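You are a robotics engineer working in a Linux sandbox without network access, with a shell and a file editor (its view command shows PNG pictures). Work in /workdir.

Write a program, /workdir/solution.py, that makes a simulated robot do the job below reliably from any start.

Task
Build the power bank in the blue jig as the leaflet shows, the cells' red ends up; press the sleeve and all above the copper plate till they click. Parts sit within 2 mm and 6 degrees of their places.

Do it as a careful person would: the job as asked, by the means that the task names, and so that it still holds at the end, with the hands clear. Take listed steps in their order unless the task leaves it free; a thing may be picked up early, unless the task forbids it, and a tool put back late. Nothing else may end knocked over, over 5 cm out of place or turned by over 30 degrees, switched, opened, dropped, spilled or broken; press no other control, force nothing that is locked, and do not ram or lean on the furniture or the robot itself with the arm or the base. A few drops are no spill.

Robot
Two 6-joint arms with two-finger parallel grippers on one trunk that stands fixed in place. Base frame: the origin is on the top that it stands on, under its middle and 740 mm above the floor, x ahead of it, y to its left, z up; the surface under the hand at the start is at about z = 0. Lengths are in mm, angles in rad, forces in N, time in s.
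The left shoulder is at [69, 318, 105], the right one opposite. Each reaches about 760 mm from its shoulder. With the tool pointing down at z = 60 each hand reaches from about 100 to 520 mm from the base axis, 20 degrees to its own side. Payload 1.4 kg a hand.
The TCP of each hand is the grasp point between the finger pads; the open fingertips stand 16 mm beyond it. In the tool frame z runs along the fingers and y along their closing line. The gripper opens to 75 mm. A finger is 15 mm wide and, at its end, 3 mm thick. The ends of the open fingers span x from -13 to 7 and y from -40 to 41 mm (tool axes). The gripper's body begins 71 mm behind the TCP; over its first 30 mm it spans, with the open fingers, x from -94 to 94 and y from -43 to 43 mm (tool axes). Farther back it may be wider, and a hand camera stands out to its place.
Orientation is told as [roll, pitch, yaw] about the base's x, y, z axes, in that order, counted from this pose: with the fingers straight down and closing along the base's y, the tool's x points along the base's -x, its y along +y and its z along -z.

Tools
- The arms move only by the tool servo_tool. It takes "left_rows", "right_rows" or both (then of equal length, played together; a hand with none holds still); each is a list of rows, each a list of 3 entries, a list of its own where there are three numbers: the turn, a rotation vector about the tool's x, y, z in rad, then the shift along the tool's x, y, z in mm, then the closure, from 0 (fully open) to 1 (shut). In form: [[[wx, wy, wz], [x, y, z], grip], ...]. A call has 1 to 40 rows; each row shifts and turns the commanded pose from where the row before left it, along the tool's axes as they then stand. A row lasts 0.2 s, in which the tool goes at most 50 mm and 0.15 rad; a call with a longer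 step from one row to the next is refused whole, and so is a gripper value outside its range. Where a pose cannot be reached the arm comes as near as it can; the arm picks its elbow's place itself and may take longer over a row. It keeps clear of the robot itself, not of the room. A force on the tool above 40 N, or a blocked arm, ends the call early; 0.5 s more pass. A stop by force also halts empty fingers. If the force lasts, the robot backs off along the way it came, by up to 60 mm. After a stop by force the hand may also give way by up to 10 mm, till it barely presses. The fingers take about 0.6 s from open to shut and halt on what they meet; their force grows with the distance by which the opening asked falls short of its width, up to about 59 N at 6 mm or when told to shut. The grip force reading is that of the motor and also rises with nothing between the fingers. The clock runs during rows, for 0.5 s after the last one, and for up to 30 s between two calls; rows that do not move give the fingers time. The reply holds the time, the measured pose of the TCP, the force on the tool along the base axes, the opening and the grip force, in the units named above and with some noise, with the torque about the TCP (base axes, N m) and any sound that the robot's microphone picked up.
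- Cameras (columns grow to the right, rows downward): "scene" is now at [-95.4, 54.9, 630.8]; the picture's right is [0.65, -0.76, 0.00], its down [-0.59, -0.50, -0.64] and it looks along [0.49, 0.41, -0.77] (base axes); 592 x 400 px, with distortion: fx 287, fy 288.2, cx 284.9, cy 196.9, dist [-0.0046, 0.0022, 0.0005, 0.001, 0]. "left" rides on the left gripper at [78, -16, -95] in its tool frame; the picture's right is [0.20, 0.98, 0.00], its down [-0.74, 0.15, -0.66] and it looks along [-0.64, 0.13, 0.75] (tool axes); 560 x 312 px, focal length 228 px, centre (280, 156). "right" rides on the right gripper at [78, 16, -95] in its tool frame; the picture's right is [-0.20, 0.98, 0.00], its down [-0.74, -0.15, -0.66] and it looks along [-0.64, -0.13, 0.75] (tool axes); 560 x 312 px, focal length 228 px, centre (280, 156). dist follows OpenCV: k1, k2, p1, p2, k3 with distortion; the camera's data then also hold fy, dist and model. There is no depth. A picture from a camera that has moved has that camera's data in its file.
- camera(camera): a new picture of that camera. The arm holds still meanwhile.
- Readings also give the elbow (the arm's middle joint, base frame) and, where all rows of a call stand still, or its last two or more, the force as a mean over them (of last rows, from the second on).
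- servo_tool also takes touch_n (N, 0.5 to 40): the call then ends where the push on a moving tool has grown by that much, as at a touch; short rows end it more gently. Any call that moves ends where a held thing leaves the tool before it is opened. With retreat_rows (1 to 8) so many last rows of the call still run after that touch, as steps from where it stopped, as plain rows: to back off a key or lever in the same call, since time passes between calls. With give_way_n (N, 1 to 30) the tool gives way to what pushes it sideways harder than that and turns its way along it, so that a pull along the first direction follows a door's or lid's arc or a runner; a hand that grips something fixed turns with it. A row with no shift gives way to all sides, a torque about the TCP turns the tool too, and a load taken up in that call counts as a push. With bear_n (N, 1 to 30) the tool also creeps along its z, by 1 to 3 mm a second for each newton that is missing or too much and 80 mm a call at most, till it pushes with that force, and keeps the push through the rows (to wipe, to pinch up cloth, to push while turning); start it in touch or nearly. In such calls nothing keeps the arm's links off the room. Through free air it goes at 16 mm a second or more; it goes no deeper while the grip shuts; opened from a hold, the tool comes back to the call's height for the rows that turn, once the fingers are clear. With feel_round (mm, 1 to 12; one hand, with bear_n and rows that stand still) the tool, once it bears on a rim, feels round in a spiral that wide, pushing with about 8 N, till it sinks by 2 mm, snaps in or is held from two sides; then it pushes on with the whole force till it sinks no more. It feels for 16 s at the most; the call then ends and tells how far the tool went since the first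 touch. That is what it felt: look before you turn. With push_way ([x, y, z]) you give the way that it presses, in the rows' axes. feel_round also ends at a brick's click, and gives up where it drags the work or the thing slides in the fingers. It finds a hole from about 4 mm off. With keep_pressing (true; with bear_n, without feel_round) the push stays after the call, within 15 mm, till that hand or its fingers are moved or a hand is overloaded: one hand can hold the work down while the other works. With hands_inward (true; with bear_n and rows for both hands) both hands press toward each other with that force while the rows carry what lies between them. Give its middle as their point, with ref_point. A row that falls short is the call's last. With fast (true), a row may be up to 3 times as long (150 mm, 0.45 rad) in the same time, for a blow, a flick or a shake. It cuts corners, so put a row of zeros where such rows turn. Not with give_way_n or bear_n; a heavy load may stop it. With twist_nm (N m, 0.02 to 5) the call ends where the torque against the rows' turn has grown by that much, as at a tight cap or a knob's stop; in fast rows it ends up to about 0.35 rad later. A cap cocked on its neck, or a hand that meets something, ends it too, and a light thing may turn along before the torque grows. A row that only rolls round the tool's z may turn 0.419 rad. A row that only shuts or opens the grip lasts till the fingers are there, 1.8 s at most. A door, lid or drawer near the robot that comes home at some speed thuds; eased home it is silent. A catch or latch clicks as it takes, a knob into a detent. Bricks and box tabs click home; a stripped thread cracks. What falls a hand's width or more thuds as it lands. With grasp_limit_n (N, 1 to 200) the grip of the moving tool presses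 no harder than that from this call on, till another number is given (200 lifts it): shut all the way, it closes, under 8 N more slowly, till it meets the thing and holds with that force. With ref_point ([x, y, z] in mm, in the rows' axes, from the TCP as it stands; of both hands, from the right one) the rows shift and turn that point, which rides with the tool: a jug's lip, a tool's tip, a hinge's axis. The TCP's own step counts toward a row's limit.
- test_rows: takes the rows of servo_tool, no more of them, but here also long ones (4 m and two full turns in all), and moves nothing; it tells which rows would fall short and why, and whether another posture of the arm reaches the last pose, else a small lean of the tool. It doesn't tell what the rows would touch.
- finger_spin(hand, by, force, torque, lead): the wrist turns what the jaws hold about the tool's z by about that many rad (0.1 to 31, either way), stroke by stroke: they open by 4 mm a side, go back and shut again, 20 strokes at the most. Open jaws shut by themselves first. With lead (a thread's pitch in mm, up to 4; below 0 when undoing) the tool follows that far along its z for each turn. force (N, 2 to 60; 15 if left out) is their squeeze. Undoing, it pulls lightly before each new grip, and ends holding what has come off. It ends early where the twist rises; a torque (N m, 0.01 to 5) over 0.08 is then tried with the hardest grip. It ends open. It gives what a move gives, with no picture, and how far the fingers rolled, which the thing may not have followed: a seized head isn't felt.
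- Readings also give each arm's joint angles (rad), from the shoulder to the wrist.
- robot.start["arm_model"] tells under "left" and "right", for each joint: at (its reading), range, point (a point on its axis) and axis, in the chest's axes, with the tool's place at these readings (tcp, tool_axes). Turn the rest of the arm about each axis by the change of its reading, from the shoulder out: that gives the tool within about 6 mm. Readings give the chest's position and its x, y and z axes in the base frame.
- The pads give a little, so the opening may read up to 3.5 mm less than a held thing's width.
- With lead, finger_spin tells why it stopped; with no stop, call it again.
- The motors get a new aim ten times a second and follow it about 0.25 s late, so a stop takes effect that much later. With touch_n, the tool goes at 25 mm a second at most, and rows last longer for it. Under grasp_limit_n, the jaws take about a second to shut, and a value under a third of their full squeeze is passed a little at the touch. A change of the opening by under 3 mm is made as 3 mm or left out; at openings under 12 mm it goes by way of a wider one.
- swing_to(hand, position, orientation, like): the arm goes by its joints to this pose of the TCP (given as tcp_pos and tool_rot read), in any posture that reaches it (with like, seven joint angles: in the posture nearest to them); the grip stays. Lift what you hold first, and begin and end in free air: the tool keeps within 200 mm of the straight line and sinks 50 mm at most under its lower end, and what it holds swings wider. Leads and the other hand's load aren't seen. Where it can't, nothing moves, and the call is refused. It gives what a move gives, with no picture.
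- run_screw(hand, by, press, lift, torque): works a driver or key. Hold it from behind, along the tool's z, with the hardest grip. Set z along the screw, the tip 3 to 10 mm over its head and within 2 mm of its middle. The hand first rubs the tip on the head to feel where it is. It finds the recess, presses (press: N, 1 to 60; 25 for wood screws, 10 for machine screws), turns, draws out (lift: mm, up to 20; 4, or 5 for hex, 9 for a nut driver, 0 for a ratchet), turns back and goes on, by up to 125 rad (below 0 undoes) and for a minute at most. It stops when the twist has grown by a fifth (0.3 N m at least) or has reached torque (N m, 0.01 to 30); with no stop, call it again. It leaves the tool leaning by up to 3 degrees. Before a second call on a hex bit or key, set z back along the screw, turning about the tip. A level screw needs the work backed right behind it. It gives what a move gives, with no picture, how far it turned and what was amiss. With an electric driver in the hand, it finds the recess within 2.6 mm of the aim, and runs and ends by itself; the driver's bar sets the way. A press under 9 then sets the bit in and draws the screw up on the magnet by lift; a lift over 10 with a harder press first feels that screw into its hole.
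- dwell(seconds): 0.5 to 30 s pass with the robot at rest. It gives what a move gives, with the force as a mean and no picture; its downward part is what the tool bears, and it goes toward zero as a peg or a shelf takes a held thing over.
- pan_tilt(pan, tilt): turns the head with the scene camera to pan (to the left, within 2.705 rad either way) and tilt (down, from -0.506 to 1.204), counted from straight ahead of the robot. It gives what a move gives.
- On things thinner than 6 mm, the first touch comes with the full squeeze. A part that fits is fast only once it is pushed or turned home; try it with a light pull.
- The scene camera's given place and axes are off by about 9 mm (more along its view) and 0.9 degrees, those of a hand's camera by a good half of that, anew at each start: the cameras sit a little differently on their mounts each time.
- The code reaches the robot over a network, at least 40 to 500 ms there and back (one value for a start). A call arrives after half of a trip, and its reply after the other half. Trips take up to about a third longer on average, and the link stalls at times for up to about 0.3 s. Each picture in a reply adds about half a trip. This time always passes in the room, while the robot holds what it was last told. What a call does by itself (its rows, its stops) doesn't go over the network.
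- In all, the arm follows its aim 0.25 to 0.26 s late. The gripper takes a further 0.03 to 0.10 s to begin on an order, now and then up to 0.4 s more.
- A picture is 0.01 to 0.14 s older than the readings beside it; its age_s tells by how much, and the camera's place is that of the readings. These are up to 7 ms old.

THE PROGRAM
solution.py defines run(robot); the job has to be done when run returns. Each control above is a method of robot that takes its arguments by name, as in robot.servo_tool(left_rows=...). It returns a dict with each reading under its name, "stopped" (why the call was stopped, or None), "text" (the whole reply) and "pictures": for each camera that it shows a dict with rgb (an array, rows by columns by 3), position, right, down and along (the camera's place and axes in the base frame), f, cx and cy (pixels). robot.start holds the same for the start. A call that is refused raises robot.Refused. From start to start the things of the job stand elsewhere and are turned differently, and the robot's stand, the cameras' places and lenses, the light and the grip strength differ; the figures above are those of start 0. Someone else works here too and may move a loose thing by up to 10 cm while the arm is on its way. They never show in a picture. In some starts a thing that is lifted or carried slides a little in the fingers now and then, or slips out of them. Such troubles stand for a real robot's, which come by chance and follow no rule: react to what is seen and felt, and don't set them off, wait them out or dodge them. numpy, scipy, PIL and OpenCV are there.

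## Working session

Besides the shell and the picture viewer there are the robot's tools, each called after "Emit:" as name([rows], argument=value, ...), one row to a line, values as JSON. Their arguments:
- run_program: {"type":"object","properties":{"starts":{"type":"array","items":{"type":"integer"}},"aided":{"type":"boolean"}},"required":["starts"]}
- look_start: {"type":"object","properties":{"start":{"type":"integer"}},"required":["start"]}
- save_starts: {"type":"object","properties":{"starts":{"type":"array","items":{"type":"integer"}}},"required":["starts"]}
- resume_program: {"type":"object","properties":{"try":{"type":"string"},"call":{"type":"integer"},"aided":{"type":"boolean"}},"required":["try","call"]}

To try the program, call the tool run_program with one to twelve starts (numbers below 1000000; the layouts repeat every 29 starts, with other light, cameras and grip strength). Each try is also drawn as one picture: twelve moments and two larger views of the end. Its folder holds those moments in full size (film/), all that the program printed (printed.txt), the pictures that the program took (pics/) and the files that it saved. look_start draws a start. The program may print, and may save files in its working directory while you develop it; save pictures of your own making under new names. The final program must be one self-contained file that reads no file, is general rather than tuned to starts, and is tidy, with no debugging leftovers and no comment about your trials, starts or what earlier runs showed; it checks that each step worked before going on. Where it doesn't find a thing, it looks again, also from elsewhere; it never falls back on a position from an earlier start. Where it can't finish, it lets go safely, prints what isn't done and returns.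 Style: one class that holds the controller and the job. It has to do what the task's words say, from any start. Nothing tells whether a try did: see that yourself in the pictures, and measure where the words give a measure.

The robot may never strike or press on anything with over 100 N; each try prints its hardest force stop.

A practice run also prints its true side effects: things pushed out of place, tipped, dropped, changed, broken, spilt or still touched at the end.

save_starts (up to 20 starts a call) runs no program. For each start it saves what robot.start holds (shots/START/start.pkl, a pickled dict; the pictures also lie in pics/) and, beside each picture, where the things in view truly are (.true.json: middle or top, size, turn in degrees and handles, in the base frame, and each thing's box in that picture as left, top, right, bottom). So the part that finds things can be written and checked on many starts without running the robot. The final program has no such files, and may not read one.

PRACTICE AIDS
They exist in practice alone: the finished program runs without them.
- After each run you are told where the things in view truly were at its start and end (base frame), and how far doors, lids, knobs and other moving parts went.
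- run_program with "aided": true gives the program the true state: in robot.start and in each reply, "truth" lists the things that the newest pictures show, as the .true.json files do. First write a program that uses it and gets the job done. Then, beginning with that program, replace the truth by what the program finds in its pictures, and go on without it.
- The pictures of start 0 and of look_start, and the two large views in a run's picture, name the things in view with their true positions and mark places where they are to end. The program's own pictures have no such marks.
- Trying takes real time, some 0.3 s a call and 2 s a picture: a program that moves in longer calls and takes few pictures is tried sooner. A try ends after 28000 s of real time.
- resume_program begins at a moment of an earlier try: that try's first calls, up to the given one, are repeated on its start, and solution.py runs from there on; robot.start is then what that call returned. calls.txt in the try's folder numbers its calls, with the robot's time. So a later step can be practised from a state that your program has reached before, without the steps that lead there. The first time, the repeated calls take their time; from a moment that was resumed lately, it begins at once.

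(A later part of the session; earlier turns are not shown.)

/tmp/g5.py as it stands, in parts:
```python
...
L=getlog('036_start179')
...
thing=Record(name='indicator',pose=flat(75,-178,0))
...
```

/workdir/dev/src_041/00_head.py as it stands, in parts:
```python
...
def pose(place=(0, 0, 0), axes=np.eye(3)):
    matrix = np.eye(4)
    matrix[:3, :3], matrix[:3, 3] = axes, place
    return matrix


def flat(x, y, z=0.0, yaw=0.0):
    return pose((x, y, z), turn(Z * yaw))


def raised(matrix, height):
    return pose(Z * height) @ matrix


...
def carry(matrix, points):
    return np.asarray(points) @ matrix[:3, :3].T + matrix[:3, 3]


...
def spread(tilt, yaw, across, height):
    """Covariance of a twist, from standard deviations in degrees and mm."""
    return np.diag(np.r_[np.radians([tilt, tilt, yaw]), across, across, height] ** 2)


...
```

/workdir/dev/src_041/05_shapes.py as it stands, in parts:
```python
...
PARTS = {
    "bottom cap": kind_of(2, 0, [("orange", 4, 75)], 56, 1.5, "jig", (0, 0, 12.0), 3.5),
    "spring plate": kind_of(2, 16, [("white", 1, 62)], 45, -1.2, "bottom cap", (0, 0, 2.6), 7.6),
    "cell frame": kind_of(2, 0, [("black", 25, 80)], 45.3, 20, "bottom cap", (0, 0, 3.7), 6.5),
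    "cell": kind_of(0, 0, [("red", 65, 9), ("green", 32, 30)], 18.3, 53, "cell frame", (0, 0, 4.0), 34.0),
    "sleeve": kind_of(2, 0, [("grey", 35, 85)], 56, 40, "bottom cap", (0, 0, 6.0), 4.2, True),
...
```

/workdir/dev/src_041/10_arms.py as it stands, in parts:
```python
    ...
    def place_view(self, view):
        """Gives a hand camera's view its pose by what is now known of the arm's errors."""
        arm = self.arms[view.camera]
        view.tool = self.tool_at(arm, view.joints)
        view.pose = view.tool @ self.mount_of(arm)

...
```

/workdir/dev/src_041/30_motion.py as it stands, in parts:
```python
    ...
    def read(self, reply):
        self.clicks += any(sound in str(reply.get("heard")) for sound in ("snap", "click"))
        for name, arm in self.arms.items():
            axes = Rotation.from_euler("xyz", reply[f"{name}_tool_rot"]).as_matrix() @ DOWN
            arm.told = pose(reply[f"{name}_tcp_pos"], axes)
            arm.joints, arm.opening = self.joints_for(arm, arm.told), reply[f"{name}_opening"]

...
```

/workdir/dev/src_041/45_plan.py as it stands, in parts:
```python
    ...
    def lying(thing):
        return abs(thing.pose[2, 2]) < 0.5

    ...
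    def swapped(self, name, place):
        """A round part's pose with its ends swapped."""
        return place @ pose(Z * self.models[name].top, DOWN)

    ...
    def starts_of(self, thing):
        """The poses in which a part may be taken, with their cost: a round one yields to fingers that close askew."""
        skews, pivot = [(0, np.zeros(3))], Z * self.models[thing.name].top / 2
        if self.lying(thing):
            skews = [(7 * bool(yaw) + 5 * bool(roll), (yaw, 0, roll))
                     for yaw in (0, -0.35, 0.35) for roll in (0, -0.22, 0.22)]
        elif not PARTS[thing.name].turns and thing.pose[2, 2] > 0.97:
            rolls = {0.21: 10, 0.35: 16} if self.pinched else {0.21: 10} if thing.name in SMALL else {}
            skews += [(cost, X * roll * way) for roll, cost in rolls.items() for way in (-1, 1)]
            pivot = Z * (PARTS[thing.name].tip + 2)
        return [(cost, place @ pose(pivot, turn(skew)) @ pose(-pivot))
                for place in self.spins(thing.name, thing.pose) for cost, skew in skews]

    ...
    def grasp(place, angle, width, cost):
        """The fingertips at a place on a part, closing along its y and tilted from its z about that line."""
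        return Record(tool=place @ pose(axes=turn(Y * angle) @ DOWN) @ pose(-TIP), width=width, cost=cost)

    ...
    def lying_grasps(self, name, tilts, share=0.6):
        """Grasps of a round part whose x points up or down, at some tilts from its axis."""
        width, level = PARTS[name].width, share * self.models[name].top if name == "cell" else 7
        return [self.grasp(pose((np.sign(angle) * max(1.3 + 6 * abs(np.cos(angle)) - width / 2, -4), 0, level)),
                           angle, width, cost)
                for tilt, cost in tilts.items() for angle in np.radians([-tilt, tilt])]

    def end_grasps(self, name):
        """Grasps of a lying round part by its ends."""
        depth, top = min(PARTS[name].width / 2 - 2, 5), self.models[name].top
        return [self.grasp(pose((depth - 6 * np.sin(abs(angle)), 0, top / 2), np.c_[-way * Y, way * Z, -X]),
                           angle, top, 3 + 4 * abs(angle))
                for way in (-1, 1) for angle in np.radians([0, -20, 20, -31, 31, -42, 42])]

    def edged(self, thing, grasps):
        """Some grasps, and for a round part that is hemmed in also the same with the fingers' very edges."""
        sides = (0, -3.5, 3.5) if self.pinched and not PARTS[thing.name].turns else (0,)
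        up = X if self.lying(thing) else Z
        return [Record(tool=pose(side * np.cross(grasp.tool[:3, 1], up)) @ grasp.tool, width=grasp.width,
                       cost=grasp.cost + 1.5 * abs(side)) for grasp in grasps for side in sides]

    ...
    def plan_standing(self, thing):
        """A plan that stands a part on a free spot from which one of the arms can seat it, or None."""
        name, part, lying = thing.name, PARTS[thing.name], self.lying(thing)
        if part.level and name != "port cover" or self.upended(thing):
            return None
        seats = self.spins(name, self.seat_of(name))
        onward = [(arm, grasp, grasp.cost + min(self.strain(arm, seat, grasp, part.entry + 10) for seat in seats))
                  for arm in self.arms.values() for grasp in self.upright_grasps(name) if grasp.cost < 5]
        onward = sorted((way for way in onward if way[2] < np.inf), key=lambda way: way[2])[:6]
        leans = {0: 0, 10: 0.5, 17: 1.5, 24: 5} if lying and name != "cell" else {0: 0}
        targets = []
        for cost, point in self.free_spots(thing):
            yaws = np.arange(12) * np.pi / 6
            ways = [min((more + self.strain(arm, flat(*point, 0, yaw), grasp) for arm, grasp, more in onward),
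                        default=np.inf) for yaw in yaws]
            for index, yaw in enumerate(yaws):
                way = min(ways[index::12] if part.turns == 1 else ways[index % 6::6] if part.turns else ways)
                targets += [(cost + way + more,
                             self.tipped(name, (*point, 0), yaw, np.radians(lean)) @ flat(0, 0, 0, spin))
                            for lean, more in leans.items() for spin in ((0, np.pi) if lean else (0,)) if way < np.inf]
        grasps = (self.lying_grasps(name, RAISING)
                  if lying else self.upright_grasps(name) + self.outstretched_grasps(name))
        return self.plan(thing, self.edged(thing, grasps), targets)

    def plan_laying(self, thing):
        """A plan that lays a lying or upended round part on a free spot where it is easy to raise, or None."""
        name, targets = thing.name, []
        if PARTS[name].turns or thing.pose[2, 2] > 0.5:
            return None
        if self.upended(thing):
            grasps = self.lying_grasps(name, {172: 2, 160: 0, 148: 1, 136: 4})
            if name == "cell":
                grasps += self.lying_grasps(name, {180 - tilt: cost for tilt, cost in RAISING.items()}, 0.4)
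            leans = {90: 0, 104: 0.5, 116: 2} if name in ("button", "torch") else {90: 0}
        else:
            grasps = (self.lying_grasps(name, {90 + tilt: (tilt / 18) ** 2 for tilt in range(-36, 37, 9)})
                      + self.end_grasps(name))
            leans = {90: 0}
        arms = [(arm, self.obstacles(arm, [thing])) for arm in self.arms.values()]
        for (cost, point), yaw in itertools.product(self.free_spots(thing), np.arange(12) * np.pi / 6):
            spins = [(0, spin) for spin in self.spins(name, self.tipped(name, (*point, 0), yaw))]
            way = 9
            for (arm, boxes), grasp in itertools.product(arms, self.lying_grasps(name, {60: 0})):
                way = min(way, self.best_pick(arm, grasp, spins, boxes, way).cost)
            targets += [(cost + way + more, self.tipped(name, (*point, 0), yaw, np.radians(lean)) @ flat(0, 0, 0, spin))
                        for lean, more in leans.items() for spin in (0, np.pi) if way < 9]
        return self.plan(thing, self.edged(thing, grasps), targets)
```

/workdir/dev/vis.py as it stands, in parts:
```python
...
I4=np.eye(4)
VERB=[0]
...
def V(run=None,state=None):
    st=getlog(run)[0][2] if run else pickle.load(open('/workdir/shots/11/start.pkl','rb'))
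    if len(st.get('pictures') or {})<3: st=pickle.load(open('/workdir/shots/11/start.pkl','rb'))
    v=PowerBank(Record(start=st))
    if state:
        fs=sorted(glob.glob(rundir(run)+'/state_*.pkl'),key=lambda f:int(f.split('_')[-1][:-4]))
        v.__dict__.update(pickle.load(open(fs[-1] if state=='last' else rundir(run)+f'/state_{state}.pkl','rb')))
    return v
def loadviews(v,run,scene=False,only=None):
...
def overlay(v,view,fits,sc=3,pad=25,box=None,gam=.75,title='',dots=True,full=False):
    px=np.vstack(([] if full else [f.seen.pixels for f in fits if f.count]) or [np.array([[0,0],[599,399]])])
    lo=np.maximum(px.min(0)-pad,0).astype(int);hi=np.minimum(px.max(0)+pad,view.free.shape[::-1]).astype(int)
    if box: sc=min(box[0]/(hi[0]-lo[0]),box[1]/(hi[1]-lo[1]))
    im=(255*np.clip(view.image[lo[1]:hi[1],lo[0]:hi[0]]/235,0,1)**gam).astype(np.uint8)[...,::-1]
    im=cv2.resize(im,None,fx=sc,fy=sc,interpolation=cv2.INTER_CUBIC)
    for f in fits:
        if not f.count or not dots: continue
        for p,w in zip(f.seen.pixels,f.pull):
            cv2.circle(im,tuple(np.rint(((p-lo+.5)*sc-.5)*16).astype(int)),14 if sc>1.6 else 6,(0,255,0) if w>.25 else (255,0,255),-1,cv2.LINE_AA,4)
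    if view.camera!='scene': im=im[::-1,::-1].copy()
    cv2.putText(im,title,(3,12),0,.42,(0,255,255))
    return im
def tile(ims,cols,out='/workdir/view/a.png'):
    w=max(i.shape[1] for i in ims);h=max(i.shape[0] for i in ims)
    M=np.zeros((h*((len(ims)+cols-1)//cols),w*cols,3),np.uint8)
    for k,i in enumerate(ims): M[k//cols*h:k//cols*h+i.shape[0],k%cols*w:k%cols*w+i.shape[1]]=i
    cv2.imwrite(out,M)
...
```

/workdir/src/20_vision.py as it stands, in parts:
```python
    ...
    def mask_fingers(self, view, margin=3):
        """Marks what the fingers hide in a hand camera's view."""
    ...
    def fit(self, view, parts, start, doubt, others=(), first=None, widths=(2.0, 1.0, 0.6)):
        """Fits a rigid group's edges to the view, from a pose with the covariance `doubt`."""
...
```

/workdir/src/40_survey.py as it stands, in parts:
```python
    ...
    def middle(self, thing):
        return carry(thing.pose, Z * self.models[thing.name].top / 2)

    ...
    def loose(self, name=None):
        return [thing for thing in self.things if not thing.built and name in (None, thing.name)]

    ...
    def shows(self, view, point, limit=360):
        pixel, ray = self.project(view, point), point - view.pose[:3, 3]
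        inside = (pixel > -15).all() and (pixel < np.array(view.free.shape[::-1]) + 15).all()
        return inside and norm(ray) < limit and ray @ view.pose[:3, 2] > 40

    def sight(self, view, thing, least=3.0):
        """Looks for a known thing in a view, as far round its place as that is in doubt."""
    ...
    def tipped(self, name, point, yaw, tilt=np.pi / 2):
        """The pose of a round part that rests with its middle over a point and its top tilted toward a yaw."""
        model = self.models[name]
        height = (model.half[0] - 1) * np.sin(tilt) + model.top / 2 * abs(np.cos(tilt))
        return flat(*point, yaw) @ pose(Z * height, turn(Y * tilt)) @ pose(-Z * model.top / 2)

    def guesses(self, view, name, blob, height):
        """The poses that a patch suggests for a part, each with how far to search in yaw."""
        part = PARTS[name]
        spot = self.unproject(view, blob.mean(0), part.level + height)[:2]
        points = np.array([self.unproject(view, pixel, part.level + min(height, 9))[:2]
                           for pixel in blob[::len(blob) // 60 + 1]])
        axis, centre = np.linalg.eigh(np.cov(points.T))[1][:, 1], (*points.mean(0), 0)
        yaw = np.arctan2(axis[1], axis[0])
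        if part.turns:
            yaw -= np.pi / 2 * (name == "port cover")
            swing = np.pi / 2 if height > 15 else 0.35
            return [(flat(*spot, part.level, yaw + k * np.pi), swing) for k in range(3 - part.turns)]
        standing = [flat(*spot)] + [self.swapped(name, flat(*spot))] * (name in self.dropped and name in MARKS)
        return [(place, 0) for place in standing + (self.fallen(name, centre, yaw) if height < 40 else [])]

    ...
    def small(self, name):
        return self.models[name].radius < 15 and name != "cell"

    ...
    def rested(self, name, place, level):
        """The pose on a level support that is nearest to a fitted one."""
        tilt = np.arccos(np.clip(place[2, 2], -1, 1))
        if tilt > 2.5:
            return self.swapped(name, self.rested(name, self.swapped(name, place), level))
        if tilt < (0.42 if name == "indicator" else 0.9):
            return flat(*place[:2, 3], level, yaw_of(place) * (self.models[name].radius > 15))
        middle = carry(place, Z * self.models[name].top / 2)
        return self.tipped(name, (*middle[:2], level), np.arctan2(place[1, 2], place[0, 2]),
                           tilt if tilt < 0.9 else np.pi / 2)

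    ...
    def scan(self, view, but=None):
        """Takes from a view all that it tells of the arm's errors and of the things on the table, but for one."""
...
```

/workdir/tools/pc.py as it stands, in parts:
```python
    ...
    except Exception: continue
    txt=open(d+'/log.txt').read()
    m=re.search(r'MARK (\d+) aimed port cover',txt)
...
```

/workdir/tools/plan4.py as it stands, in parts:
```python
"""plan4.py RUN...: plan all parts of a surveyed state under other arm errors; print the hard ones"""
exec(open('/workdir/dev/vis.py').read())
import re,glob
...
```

```bash
cd /workdir && python - <<'E'
import cv2,glob,numpy as np
fs=sorted([p for p in glob.glob('runs/042_start227/pics/*_left.png')],key=lambda p:int(p.split('/')[-1].split('_')[0]))
ims=[]
for f in fs:
    n=int(f.split('/')[-1].split('_')[0])
    if n>840:
        im=cv2.imread(f)[::-1,::-1].copy();cv2.putText(im,str(n),(3,16),0,.6,(0,255,255),2);ims.append(cv2.resize(im,None,fx=.6,fy=.6,interpolation=cv2.INTER_AREA))
print(len(ims))
ims=ims[:20]+[np.zeros_like(ims[0])]*20
cv2.imwrite('view/a.png',np.vstack([np.hstack(ims[k:k+4]) for k in range(0,20,4)]))
E
grep -n "held thing left" runs/042_start227/calls.txt | cut -c1-150; tail -3 runs/042_start227/calls.txt | cut -c1-150
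```

```text
27
895 2044.7 s servo_tool
896 2044.9 s camera
897 2049.6 s servo_tool
```

View /workdir/view/a.png

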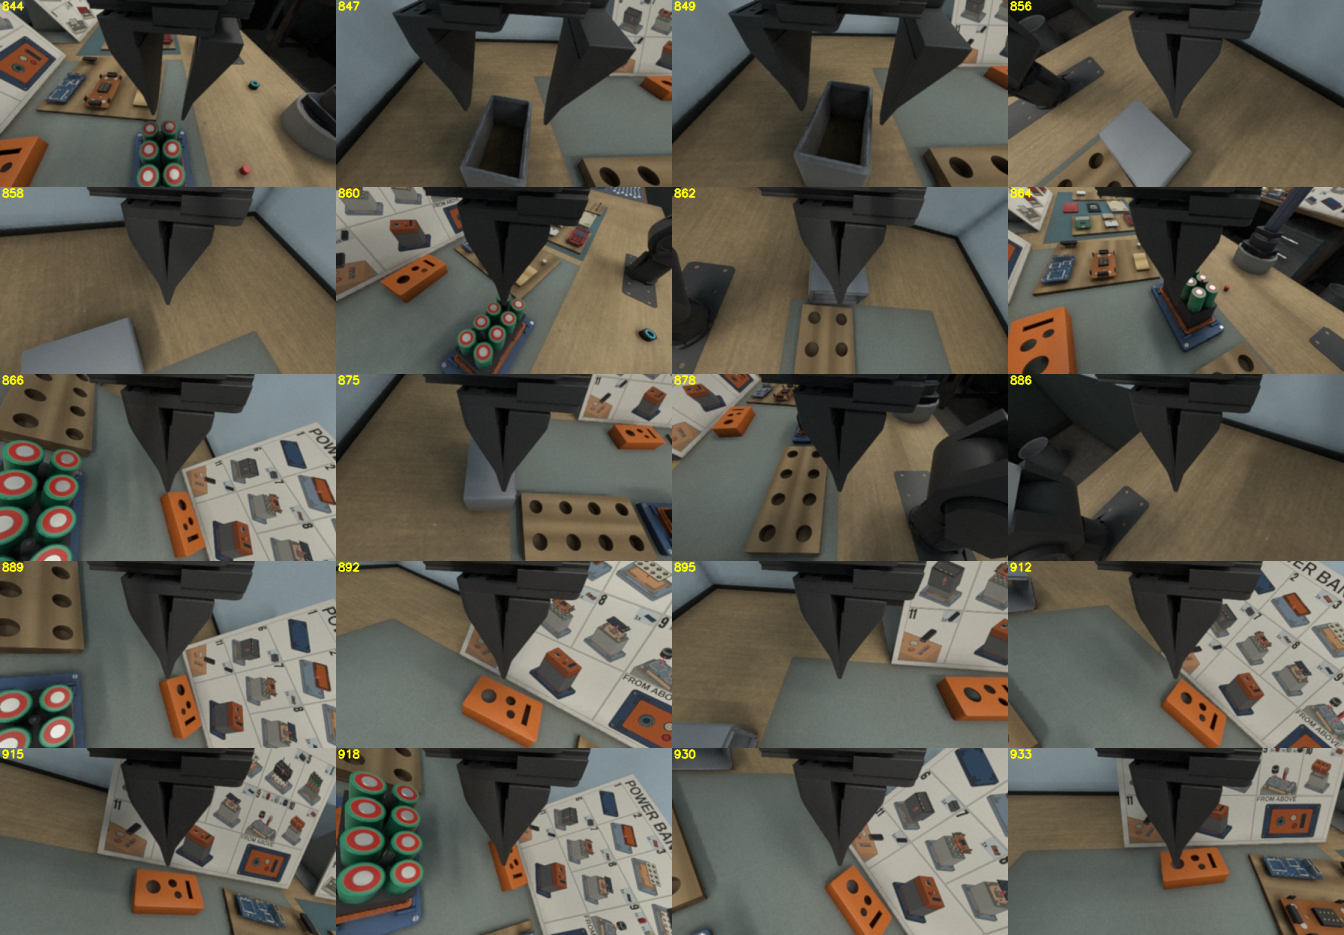

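```bash
cd /workdir && cp -r src dev/src_043a && cp solution.py dev/final_043a.py && sed -n 60,270p src/30_motion.py
```

```text
        beyond = (np.abs(points @ backs[:, :3, :3].transpose(0, 2, 1) + backs[:, None, :3, 3])
                  - boxes.halves[chosen, None])
        long, wide, high = beyond[..., 0] + corners, beyond[..., 1] + corners, beyond[..., 2]
        side = np.hypot(np.maximum(long, 0), np.maximum(wide, 0)) + np.minimum(np.maximum(long, wide), 0) - corners
        return np.hypot(np.maximum(side, 0), np.maximum(high, 0)) + np.minimum(np.maximum(side, high), 0)

    def distances(self, boxes, balls):
        """How near the balls (rows of centre and radius) come to each box; 99 for those out of range."""
        coarse = balls[(balls[:, 3] > 0) | (np.arange(len(balls)) % 12 == 0)]
        near = (self.measure(boxes, coarse[:, :3]) - coarse[:, 3]).min(1) < 70
        distances = np.full(len(near), 99.0)
        distances[near] = (self.measure(boxes, balls[:, :3], near) - balls[:, 3]).min(1)
        return distances

    @staticmethod
    def finger_points():
        """Points on one finger's skin, densest at the tip."""
        points = []
        for level in (17, 14, 10, 5, 0, -5, -11, -18, -27, -36, HEEL[1], -58, -69):
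            front, back, inner, outer = (np.interp(1 - level, -FINGER[:, 0], FINGER[:, k]) for k in range(1, 5))
            back = HEEL[0] if level <= HEEL[1] else back
            count = int((front - back) / (3.5 + (17 - level) / 7)) + 2
            points += [(x, y, level) for x in np.linspace(front, back, count) for y in (inner, outer)]
        return np.array(points)

    def balls_of(self, arm, joints, opening, load=None):
        """Balls that cover the forearm, the hand and its load, which is a name and a pose in the tool."""
        points, ways, tool = self.true_chain(arm, joints)
        finger = self.skin + Y * opening / 2
        local = [finger, finger * (1, -1, 1)] + ([carry(load[1], self.models[load[0]].skin)] if load else [])
        fine = carry(tool, np.vstack(local))
        corner = points[3] - turn(ways[2] * np.arctan2(60, 245)) @ unit(points[3] - points[2]) * 245
        links = np.vstack([points[2], np.linspace(corner, points[3], 6)])
        wrist = points[4] + np.outer((-45, 0, 45), SIDE[arm.name] * ways[4])
        return np.vstack([np.c_[links, np.full(7, 45)], np.c_[wrist, (50, 38, 38)],
                          np.c_[carry(tool, PALM[:, :3]), PALM[:, 3]], np.c_[fine, np.zeros(len(fine))]])

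    def rooms(self, arm, joints, boxes, floor=0.0):
        """The clearances of an arm, with its fingers and load as they are, at other readings."""
        balls = self.balls_of(arm, joints, arm.opening, arm.held)
        allowed = 3 * (self.guard(arm, joints, arm.opening) - 3)
        return np.r_[self.distances(boxes, balls), (balls[:, 2] - balls[:, 3]).min() - floor, allowed]

    def room(self, arm, joints, boxes, floor=0.0):
        return self.rooms(arm, joints, boxes, floor).min()

    def slop(self, arm):
        """How far the fingertips may be from where the calibration puts them."""
        levers = self.levers(arm, arm.joints, self.tool_at(arm, arm.joints)[:3, 3])[3:, :13]
        return 2 * np.trace(levers @ self.doubt[arm.slot:, arm.slot:][:13, :13] @ levers.T) ** 0.5

    def lifted(self, arm, tool, height, opening=None):
        """The tool's pose higher up, leaning and shifting as far as it must; None if there is no such pose."""
        outward = (tool[:3, 3] - arm.base) * (1, 1, 0)
        lean, shift = (0.04, -1.5) if norm(outward) > 190 else (0.025, 2.5)
        ways = [np.r_[np.cross(unit(outward), Z) * lean, shift * unit(outward)], np.r_[0, 0, 0, 2, 0, 0]]
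        steps = [k * way for k in range(max(8, int(height / 1.5))) for way in ways[:1 + (k > 0)]]
        margins = (0.03, 0.01) if self.pinched and height > 5 else (0.01,)
        offers = ((nudge(raised(tool, height), step), margin) for margin in margins for step in steps)
        return next((place for place, margin in offers if self.reach(arm, place, margin, opening) is not None), None)

    def lowest(self, arm, joints):
        balls = self.balls_of(arm, joints, arm.opening, arm.held)
        return (balls[:, 2] - balls[:, 3]).min()

    def climb(self, arm, joints, height):
        """Readings that raise the hand till all of it and of its load is above a height, as far as it can."""
        path, tool = [joints], self.tool_at(arm, joints)
        while (missing := height - self.lowest(arm, path[-1])) >= 1 and len(path) < 25:
            tool = self.lifted(arm, tool, min(missing, 12))
            if tool is None:
                break
            path.append(self.reach(arm, tool, 0.01))
        return path

    @staticmethod
    def line(start, end):
        """Readings evenly spaced from one posture to another, the first left out."""
        count = int(np.abs((end - start) * (1, 1, 0.8, 0.6, 0.5, 0.5)).max() / 0.015) + 1
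        return list(np.linspace(start, end, count + 1)[1:])

    def thin(self, arm, path, step):
        """As few readings of a path, bar the first, as keep each row under a step, a shorter one near the body."""
        tools = [self.chain(arm, joints)[2] for joints in path]
        rooms = [self.guard(arm, joints, arm.opening) for joints in path]
        kept, last = [], tools[0]
        for number, tool, following in zip(itertools.count(1), tools[1:], tools[2:]):
            twist, room = gap(last, following), min(rooms[max(number - 6, 0):number + 7])
            if max(norm(twist[:3]) * 320, norm(twist[3:])) > min(step, max(room, 16)):
                kept, last = kept + [path[number]], tool
        return kept + path[1:][-1:]

    def route(self, arm, goal):
        """A free path to a posture: up, across above all loose things and down. None if there is none."""
        boxes, slop = self.obstacles(arm), min(self.slop(arm), 30)
        lowest = max(CRUISE, self.stack_top() + 4) if arm.held else CRUISE

        def free(path, margins, floor=-50.0):
            return all((self.rooms(arm, joints, boxes, floor) > margins).all() for joints in path)

        for wish, height in itertools.product((22, 8), lowest + slop + np.array([12, 45, 80])):
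            ends = [self.climb(arm, joints, height) for joints in (arm.joints, goal)]
            if not all(free(end[1:], min(self.room(arm, end[0], boxes), 5) - 2) for end in ends):
                continue
            start, end, floor = ends[0][-1], ends[1][-1], CRUISE + 7 - wish
            margins = np.minimum(*(self.rooms(arm, joints, boxes, floor) - 1 for joints in (start, end)))
            for attempt in range(25):
                via = (start + end) / 2 + attempt ** 0.5 * self.chance.normal(0, 0.07, 6) * (1, 1, 1, 1, 1, 2)
                via = np.clip(via, JOINT_LOW + 0.03, JOINT_HIGH - 0.03)
                across = self.line(start, via) + self.line(via, end)
                if free(across[::-2], np.minimum(margins - np.clip(margins - 6, 0, 99) / 4, wish + slop), floor):
                    up, down = self.thin(arm, ends[0], 26), self.thin(arm, ends[1][::-1], 26)
                    return up + up[-1:] + self.thin(arm, [start] + across, 42) + [end][:len(down)] + down
        return None

    # ------------------------------------------------------------------ motion

    def read(self, reply):
        self.clicks += any(sound in str(reply.get("heard")) for sound in ("snap", "click"))
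        for name, arm in self.arms.items():
            axes = Rotation.from_euler("xyz", reply[f"{name}_tool_rot"]).as_matrix() @ DOWN
            arm.told = pose(reply[f"{name}_tcp_pos"], axes)
            arm.joints, arm.opening = self.joints_for(arm, arm.told), reply[f"{name}_opening"]

    def servo(self, arm, orders, **options):
        """Commands a series of poses; False if they were cut short.

        Rows count to 0.1 mm, so each makes up for the last one's rounding."""
        rows = []
        for order in orders:
            twist = gap(arm.order, order)
            for left in range(int(max(norm(twist[:3]) / 0.148, norm(twist[3:]) / 49)) + 1, 0, -1):
                spin, shift = gap(arm.order, order).reshape(2, 3) @ arm.order[:3, :3] / left
                rows.append([spin.round(4).tolist(), shift.round(1).tolist(), arm.grip])
                arm.order = arm.order @ pose(rows[-1][1], turn(rows[-1][0]))
        for first in range(0, len(rows), 40):
            try:
                reply = self.robot.servo_tool(**{f"{arm.name}_rows": rows[first:first + 40]}, **options)
            except self.robot.Refused:
                self.lose_track(arm)
                return False
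            self.read(reply)
            short = any("out of reach" in key for key in reply)
            if reply["stopped"] or short:
                self.pinched |= short
                self.lose_track(arm)
                return False
        return True

    @staticmethod
    def lose_track(arm):
        """Takes the readings for the commanded pose, which is no longer known."""
        arm.order, arm.goal, arm.slack, arm.tracked, arm.trust = arm.told, arm.joints, np.zeros(6), False, 1.0

    def regain_track(self, arm):
        """Makes the commanded pose known again by naming one outright; the hand must be in free air."""
        place = arm.told[:3, 3].round(1)
        angles = Rotation.from_matrix(arm.told[:3, :3] @ DOWN).as_euler("xyz").round(3)
        try:
            reply = self.robot.swing_to(hand=arm.name, position=place.tolist(), orientation=angles.tolist(),
                                        like=np.insert(arm.joints, 2, 0).tolist())
        except self.robot.Refused:
            return
        self.read(reply)
        self.lose_track(arm)
        if not reply["stopped"]:
            arm.order, arm.tracked = pose(place, Rotation.from_euler("xyz", angles).as_matrix() @ DOWN), True
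            arm.goal, arm.sag, arm.trust = self.joints_for(arm, arm.order), np.zeros(6), 0.5

    def follow(self, arm, path, free=True, **options):
        """Plays a path of readings, with commands that lead them by the joints' friction and sag.

        The sag is learnt from paths that end in free air. Returns whether it ran to its end."""
        arm.trust = 0.5 if np.abs(path[-1] - arm.goal).max() > 0.2 else max(0.2, arm.trust / (1 + arm.trust))
        orders = []
        for joints in path:
            arm.slack = np.clip(arm.slack + 2 * (joints - arm.goal), -FRICTION, FRICTION)
            arm.goal = joints
            command = np.clip(joints + arm.slack + arm.sag, JOINT_LOW + 0.01, JOINT_HIGH - 0.01)
            orders.append(self.chain(arm, command)[2])
        if not self.servo(arm, orders, **options):
            return False
        arm.sag = arm.sag + free * arm.trust * np.clip(arm.goal - arm.joints, -0.02, 0.02)
        return True

    def glide(self, arm, tool, step=10.0, **options):
        """Takes the tool straight to a true pose; False if that is out of reach or it is stopped."""
        start = self.tool_at(arm, arm.goal)
        twist = gap(start, tool)
        count = int(max(norm(twist[:3]) * 150, norm(twist[3:])) / step) + 1
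        path = [self.reach(arm, nudge(start, twist * k / count), 0.0) for k in range(1, count + 1)]
        return all(joints is not None for joints in path) and self.follow(arm, path, **options)

    def set_fingers(self, arm, opening, **options):
        arm.grip = float(np.clip(1 - opening / 75, 0, 1))
        return self.servo(arm, [arm.order], **options)

    def travel(self, arm, goal):
        """Takes the arm to a posture by a free path; False if there is none or it is stopped."""
        path = self.route(arm, goal)
        if path is None or not self.follow(arm, path):
            return False
        if not arm.tracked:
            self.regain_track(arm)
        return True

    def park(self, arm):
        if np.abs(arm.joints - PARK).max() > 0.05 and not (arm.studied and self.travel(arm, PARK)):
            path = self.climb(arm, arm.joints, 2 * CRUISE) if arm.studied else [arm.joints]
            self.follow(arm, self.thin(arm, path + self.line(path[-1], PARK), 42))
            self.regain_track(arm)
```

```bash
cd /workdir && cat dev/mixin.py; sed -n 60,100p dev/vis.py; tail -25 runs/042_start227/printed.txt | cut -c1-400
```

```text
# ---- dev only
import pickle, time, os, traceback
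np.set_printoptions(precision=2, suppress=True, linewidth=200)
def _pack(r):
    if not r.get('pictures'): return r
    return dict(r, pictures={k: dict(p, rgb=None, png=cv2.imencode('.png', np.asarray(p['rgb']))[1]) for k, p in r['pictures'].items()})
class Tap:
    def __init__(s, robot): s.r = robot; s.start = robot.start; s.Refused = robot.Refused; s.log = [('start', {}, robot.start)]; s.n = globals().get('CALL0', 0); s.pic = 0; s.out = open('log.txt', 'w'); print('CALL0=%d' % s.n, file=s.out)
    def __getattr__(s, name):
        def f(**kw):
            if time.time() - T0 > globals().get('WALL', 4500): raise RuntimeError('wall time')
            r = getattr(s.r, name)(**kw); s.n += 1; s.log.append((name, kw, _pack(r)))
            if name == 'camera': s.pic += 1; print('   #%d PIC %d %s' % (s.n, s.pic, kw['camera']), file=s.out, flush=True)
            if name == 'servo_tool':
                h = 'left' if 'left_rows' in kw else 'right'; o = {k: v for k, v in kw.items() if 'rows' not in k}
                odd = {k: v for k, v in r.items() if not k.startswith(('left_', 'right_', 'chest', 'head', 'text', 'clock', 'pictures', 'stopped', 'truth')) and 'allow a turn' not in k and 'stops so far' not in k}
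                if r['stopped'] or odd or o: print('   #%d %s n=%d %s pos %s F %s op %s %s %s' % (s.n, h[0], len(kw[h + '_rows']), o, r[h + '_tcp_pos'], r[h + '_force'], r[h + '_opening'], r['stopped'] or '', odd or ''), file=s.out, flush=True)
            return r
        return f
def _say(self, *a): print(*[round(float(x), 2) if isinstance(x, (float, np.floating)) else x for x in a], file=self.robot.out, flush=True)
PowerBank.say = _say
def _mark(self, tag):
    if tag == 'surveyed' and 'truth' in self.robot.start and not globals().get('STATE'): self.blind()
    d = {k: v for k, v in self.__dict__.items() if k not in ('robot', 'models', 'say')}
    for a in self.arms.values():
        if a.last: a.last.maps = {}
    d['views'] = []
PowerBank.mark = _mark
def _show(self, view, fits, title):
    im = (255 * np.clip(view.image / 235, 0, 1) ** .75).astype(np.uint8)[..., ::-1]; sc = 2
    im = cv2.resize(im, None, fx=sc, fy=sc, interpolation=cv2.INTER_CUBIC)
    for f, col in zip(fits, ((0, 255, 0), (255, 255, 0), (0, 255, 255))):
        for p, w in zip(f.seen.pixels, itertools.repeat(1)) if f.count else ():
            cv2.circle(im, tuple(np.rint(((p + .5) * sc - .5) * 16).astype(int)), 10, col if w > .25 else (255, 0, 255), -1, cv2.LINE_AA, 4)
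    im = im[::-1, ::-1].copy(); cv2.putText(im, '%d %s' % (self.robot.n, title), (263, 20), 0, .6, (0, 255, 255))
    os.makedirs('show', exist_ok=True); cv2.imwrite('show/%03d.png' % self.robot.n, im)
PowerBank.show = _show
def _blind(self):
    self.robot.pan_tilt(pan=2.6, tilt=-0.4); self.robot.camera(camera='scene')
PowerBank.blind = _blind
_mount = PowerBank.mount
PowerBank.mount = lambda self, *a: len(self.stack) <= globals().get('UPTO', 99) and _mount(self, *a)
def run(robot):
    global T0
    T0 = time.time(); tap = Tap(robot)
    if globals().get('STATE'): tap.start = pickle.load(open('/workdir/shots/11/start.pkl', 'rb'))
    job = PowerBank(tap)
    try:
        if globals().get('STATE'):
            job.__dict__.update(pickle.load(open(STATE, 'rb')))
            job.skin = job.finger_points()
            for t in job.stack[1:]: t.pose[2, 3] = job.seat_of(t.name)[2, 3]
        job.build()
    except Exception:
        print(traceback.format_exc()[-250:]); traceback.print_exc(file=tap.out)
    pickle.dump(tap.log, open('log.pkl', 'wb')); job.mark('end')
    for s in v.sightings:
        for x in s.seen: x.trust=1
    v.calibrate(1);v.calibrate(1);v.calibrate(6);return v
Not done: sleeve, copper plate, board, button, torch, indicator, top cap, port cover
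```

```bash
cd /workdir && cat > /tmp/sub.py <<'E'
def sub(f,a,b):
    f='/workdir/src/'+f;s=open(f).read(); assert s.count(a)==1,(f,a,s.count(a)); open(f,'w').write(s.replace(a,b))
E
cat > /tmp/e2.py <<'E'
exec(open('/tmp/sub.py').read())
sub('40_survey.py','''        """The pose of a round part that rests with its middle over a point and its top tilted toward a yaw."""''',
'''        """The pose of a part that rests with its middle over a point and its top tilted, x first, toward a yaw."""''')
sub('40_survey.py','''    def guesses(self, view''','''    def toppled(self, name, point, yaw):
        """The pose of a box that lies on its broad side with its middle over a point and its top toward a yaw."""
        length, width = self.models[name].half
        return raised(self.tipped(name, point, yaw), width - length) @ flat(0, 0, 0, np.pi / 2)

    def guesses(self, view''')
sub('40_survey.py','''        if part.turns:
            yaw -= np.pi''','''        if name == "sleeve" and name in self.dropped:
            return [(flat(*spot, 0, yaw), np.pi / 2)] + [(lay(name, (*spot, 0), k * np.pi / 6), np.pi / 12)
                                                         for lay in (self.toppled, self.tipped) for k in range(6)]
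        if part.turns:
            yaw -= np.pi''')
sub('40_survey.py','''        middle = carry(place, Z * self.models[name].top / 2)
        return self.tipped(name, (*middle[:2], level), np.arctan2(place[1, 2], place[0, 2]),
                           tilt if tilt < 0.9 else np.pi / 2)''','''        point, yaw = (*carry(place, Z * self.models[name].top / 2)[:2], level), np.arctan2(place[1, 2], place[0, 2])
        if PARTS[name].turns and abs(place[2, 1]) > 0.7:
            return self.toppled(name, point, yaw)
        return self.tipped(name, point, yaw, tilt if tilt < 0.9 else np.pi / 2)''')
sub('45_plan.py','''        """A round part's pose with its ends swapped."""''','''        """A part's pose with its ends swapped."""''')
sub('45_plan.py','''        if self.lying(thing):
            skews = [(7''','''        if not PARTS[thing.name].turns and self.lying(thing):
            skews = [(7''')
sub('45_plan.py','''        """Grasps of a round part whose x points up or down, at some tilts from its axis."""
        width, level = PARTS[name].width, share * self.models[name].top if name == "cell" else 7''',
'''        """Grasps of a part whose x points up or down, at some tilts from its axis."""
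        width, level = PARTS[name].width, 7 if self.small(name) else share * self.models[name].top''')
sub('45_plan.py','''    def edged(self''','''    def wall_grasps(self, name):
        """Grasps of a tube on its broad side by the ends of its upper wall, slanting so as to turn it on edge."""
        model = self.models[name]
        return [self.grasp(pose((0, model.half[1] - 15, model.top / 2), np.c_[-way * X, way * Z, Y]),
                           np.radians(side * tilt), model.top - 1, ((tilt - 45) / 12) ** 2)
                for way in (-1, 1) for side in (-1, 1) for tilt in range(27, 64, 9)]

    def edged(self''')
sub('45_plan.py','''if lying and name != "cell" else {0: 0}''','''if lying and self.small(name) else {0: 0}''')
sub('45_plan.py','''        """A plan that lays a lying or upended round part on a free spot where it is easy to raise, or None."""
        name, targets = thing.name, []
        if PARTS[name].turns or thing.pose[2, 2] > 0.5:
            return None''','''        """A plan that lays a lying or upended part on a free spot where it is easy to raise, or None."""
        name, targets, leans = thing.name, [], {90: 0}
        if thing.pose[2, 2] > 0.5:
            return None''')
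sub('45_plan.py','''            if name == "cell":
                grasps += self.lying_grasps(name, {180''','''            if not self.small(name):
                grasps += self.lying_grasps(name, {180''')
sub('45_plan.py','''            leans = {90: 0, 104: 0.5, 116: 2} if name in ("button", "torch") else {90: 0}
        else:
            grasps = (self.lying_grasps(name, {90 + tilt: (tilt / 18) ** 2 for tilt in range(-36, 37, 9)})
                      + self.end_grasps(name))
            leans = {90: 0}
''','''            leans = {90: 0, 104: 0.5, 116: 2} if name in ("button", "torch") else leans
        else:
            grasps = (self.lying_grasps(name, {90 + tilt: (tilt / 18) ** 2 for tilt in range(-36, 37, 9)})
                      + (self.wall_grasps(name) if PARTS[name].turns else self.end_grasps(name)))
''')
E
python /tmp/e2.py && cat > /tmp/s1.py <<'E'
exec(open('/workdir/dev/vis.py').read())
v=V('042_start227',796);VERB[0]=1
print(v.dropped,[t.name for t in v.things])
ws=loadviews(v,'042_start227',only=range(226,245))
for w in ws:
    v.mask_fingers(w);print('--',w.k,w.camera);t0=time.time()
    VERB[0]=0
    v.scan(w)
    print([(t.name,round(float(t.proof),2),v.middle(t).round(1),t.pose[:3,2].round(2),t.pose[2,1].round(2)) for t in v.loose('sleeve')],round(time.time()-t0,1))
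s=v.loose('sleeve')[0]
ims=[]
for w in ws:
    v.place_view(w)
    if v.shows(w,v.middle(s)):
        f=v.sight(w,s)
        P=[('sleeve',I4)]
        a,b=(v.fit(w,P,p,spread(.5,1,1.5,1)) for p in (f.pose,v.swapped('sleeve',f.pose)))
        print(w.k,round(f.quality,2),round(f.share,2),round(a.score,3),round(b.score,3),a.count)
        if a.count>40: ims+=[overlay(v,w,[a],box=(330,260),title=str(w.k)),overlay(v,w,[b],box=(330,260),title='swapped')]
tile(ims[:12],4)
pickle.dump({k:x for k,x in v.__dict__.items() if k not in('robot','models')},open('/tmp/st227.pkl','wb'))
E
python /tmp/s1.py
```

```text
{'cell', 'bottom cap', 'button', 'sleeve'} ['jig', 'foot', 'foot', 'copper plate', 'top cap', 'port cover', 'torch', 'board', 'indicator', 'rack', 'tray', 'button', 'bottom cap', 'spring plate', 'cell frame', 'cell', 'cell', 'cell', 'cell', 'cell', 'cell', 'cell', 'cell']
-- 226 left
[('sleeve', 0.25, array([274.2, 379.7,  28. ]), array([-0.04,  1.  ,  0.  ]), np.float64(1.0))] 2.0
-- 227 left
[('sleeve', 0.38, array([274.1, 379.5,  28. ]), array([-0.04,  1.  ,  0.  ]), np.float64(1.0))] 2.4
-- 228 left
[('sleeve', 0.38, array([274.1, 379.5,  28. ]), array([-0.04,  1.  ,  0.  ]), np.float64(1.0))] 0.9
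-- 229 left
[('sleeve', 0.47, array([273.4, 379.2,  28. ]), array([-0.05,  1.  ,  0.  ]), np.float64(1.0))] 0.8
-- 230 left
[('sleeve', 0.47, array([273.4, 379.2,  28. ]), array([-0.05,  1.  ,  0.  ]), np.float64(1.0))] 0.9
-- 231 left
[('sleeve', 0.47, array([273.4, 379.2,  28. ]), array([-0.05,  1.  ,  0.  ]), np.float64(1.0))] 0.7
-- 232 right
[('sleeve', 0.47, array([273.4, 379.3,  28. ]), array([-0.05,  1.  ,  0.  ]), np.float64(1.0))] 0.8
-- 233 right
[('sleeve', 0.47, array([273.4, 379.3,  28. ]), array([-0.05,  1.  ,  0.  ]), np.float64(1.0))] 0.7
-- 234 left
[('sleeve', 0.29, array([273.4, 379.3,  28. ]), array([-0.05,  1.  ,  0.  ]), np.float64(1.0))] 2.3
-- 235 left
[('sleeve', 0.29, array([273.4, 379.2,  28. ]), array([-0.05,  1.  ,  0.  ]), np.float64(1.0))] 0.8
-- 236 right
[('sleeve', 0.29, array([273.4, 379.3,  28. ]), array([-0.05,  1.  ,  0.  ]), np.float64(1.0))] 0.7
-- 237 right
[('sleeve', 0.29, array([273.4, 379.3,  28. ]), array([-0.05,  1.  ,  0.  ]), np.float64(1.0))] 0.7
-- 238 left
[('sleeve', 0.29, array([273.5, 379.2,  28. ]), array([-0.05,  1.  ,  0.  ]), np.float64(1.0))] 0.8
-- 239 left
[('sleeve', 0.29, array([273.5, 379.2,  28. ]), array([-0.05,  1.  ,  0.  ]), np.float64(1.0))] 0.7
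-- 240 left
[('sleeve', 0.29, array([273.5, 379.2,  28. ]), array([-0.05,  1.  ,  0.  ]), np.float64(1.0))] 0.8
-- 241 left
[('sleeve', 0.29, array([273.5, 379.2,  28. ]), array([-0.05,  1.  ,  0.  ]), np.float64(1.0))] 0.7
-- 242 right
[('sleeve', 0.29, array([273.5, 379.2,  28. ]), array([-0.05,  1.  ,  0.  ]), np.float64(1.0))] 2.1
-- 243 right
[('sleeve', 0.29, array([273.5, 379.2,  28. ]), array([-0.05,  1.  ,  0.  ]), np.float64(1.0))] 0.7
-- 244 right
[('sleeve', 0.29, array([273.5, 379.2,  28. ]), array([-0.05,  1.  ,  0.  ]), np.float64(1.0))] 0.8
226 0.47 0.85 0.467 0.574 274Traceback (most recent call last):
  File "/tmp/s1.py", line 19, in <module>
    if a.count>40: ims+=[overlay(v,w,[a],box=(330,260),title=str(w.k)),overlay(v,w,[b],box=(330,260),title='swapped')]
                         ~~~~~~~^^^^^^^^^^^^^^^^^^^^^^^^^^^^^^^^^^^^^^
  File "<string>", line 47, in overlay
AttributeError: 'types.SimpleNamespace' object has no attribute 'pull'
```

View /workdir/view/a.png

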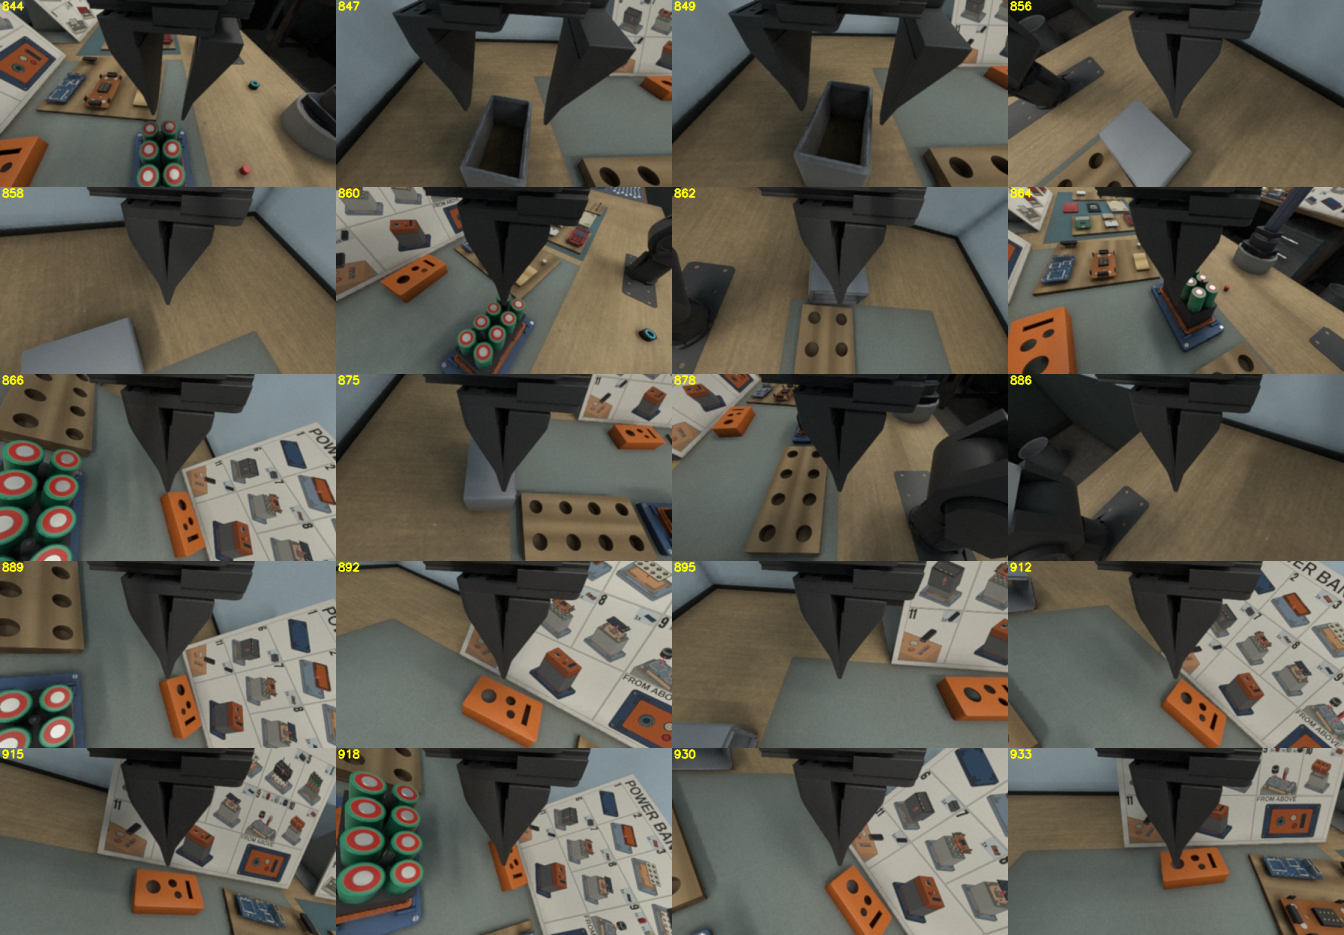

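```bash
cd /workdir && sed -i 's/for p,w in zip(f.seen.pixels,f.pull):/for p,w in zip(f.seen.pixels,itertools.repeat(1)):/' dev/vis.py && sed -i 's/only=range(226,245)/only=range(226,270)/; s/^    print(\[(t.name.*//; s/;print(.--.,w.k,w.camera)//' /tmp/s1.py && python /tmp/s1.py; cat > /tmp/s2.py <<'E'
exec(open('/workdir/dev/vis.py').read())
import re
from multiprocessing import Pool
def one(d):
    run=d.split('/')[-1];L=open(d+'/log.txt').read().split('\n')
    i=[k for k,l in enumerate(L) if l.startswith('PLAN sleeve')]
    if not i: return run,None
    i=i[0];st=[l for l in L[:i] if l.startswith('== MARK') and 'built' in l][-1].split()[2]
    ks=[int(l.split()[2]) for l in L[i:i+60] if ' PIC ' in l][:2]
    v=V(run,st);out=[]
    s=v.loose('sleeve')
    if not s: return run,None
    s=s[0]
    for w in loadviews(v,run,only=ks):
        v.mask_fingers(w);f=v.sight(w,s);P=[('sleeve',I4)]
        a,b=(v.fit(w,P,p,spread(.5,1,1.5,1)) for p in (f.pose,v.swapped('sleeve',f.pose)))
        out.append((round(float(a.score),2),round(float(b.score-a.score),2)))
    return run,out
with Pool(4) as p:
    for r in p.map(one,sorted(glob.glob('/workdir/runs/04[02]_*'))): print(r)
E
python /tmp/s2.py
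```

```text
{'sleeve', 'cell', 'button', 'bottom cap'} ['jig', 'foot', 'foot', 'copper plate', 'top cap', 'port cover', 'torch', 'board', 'indicator', 'rack', 'tray', 'button', 'bottom cap', 'spring plate', 'cell frame', 'cell', 'cell', 'cell', 'cell', 'cell', 'cell', 'cell', 'cell']
226 0.46 0.85 0.466 0.573 273
227 0.46 0.62 0.462 0.766 191
229 0.42 0.62 0.455 0.51 348
234 0.03 0.9 0.109 0.172 227
('040_start201', [(0.41, -0.08), (0.44, -0.14)])
('040_start202', [(0.44, -0.09), (0.49, -0.07)])
('040_start203', [(0.48, -0.02), (0.01, -0.0)])
('040_start204', [(0.48, -0.02), (0.45, -0.04)])
('040_start205', [(0.34, -0.07), (0.4, -0.07)])
('040_start206', [(0.45, -0.14), (0.46, -0.11)])
('040_start207', [(0.49, -0.07), (0.51, -0.07)])
('040_start208', [(0.34, 0.04), (0.37, -0.02)])
('040_start209', [(0.36, 0.02), (0.31, 0.01)])
('040_start210', [(0.5, -0.09), (0.5, -0.07)])
('042_start213', [(0.34, -0.1), (0.39, -0.04)])
('042_start221', [(0.38, -0.03), (0.43, -0.09)])
('042_start222', [(0.38, -0.09), (0.39, -0.02)])
('042_start223', [(0.39, -0.05), (0.37, -0.06)])
('042_start224', None)
('042_start225', [(0.4, -0.03), (0.42, -0.01)])
('042_start226', [(0.34, -0.06), (0.39, -0.04)])
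('042_start227', [(0.39, 0.02), (0.37, 0.04)])
('042_start228', [(0.4, -0.03), (0.33, 0.0)])
('042_start229', [(0.48, -0.08), (0.48, -0.08)])
```

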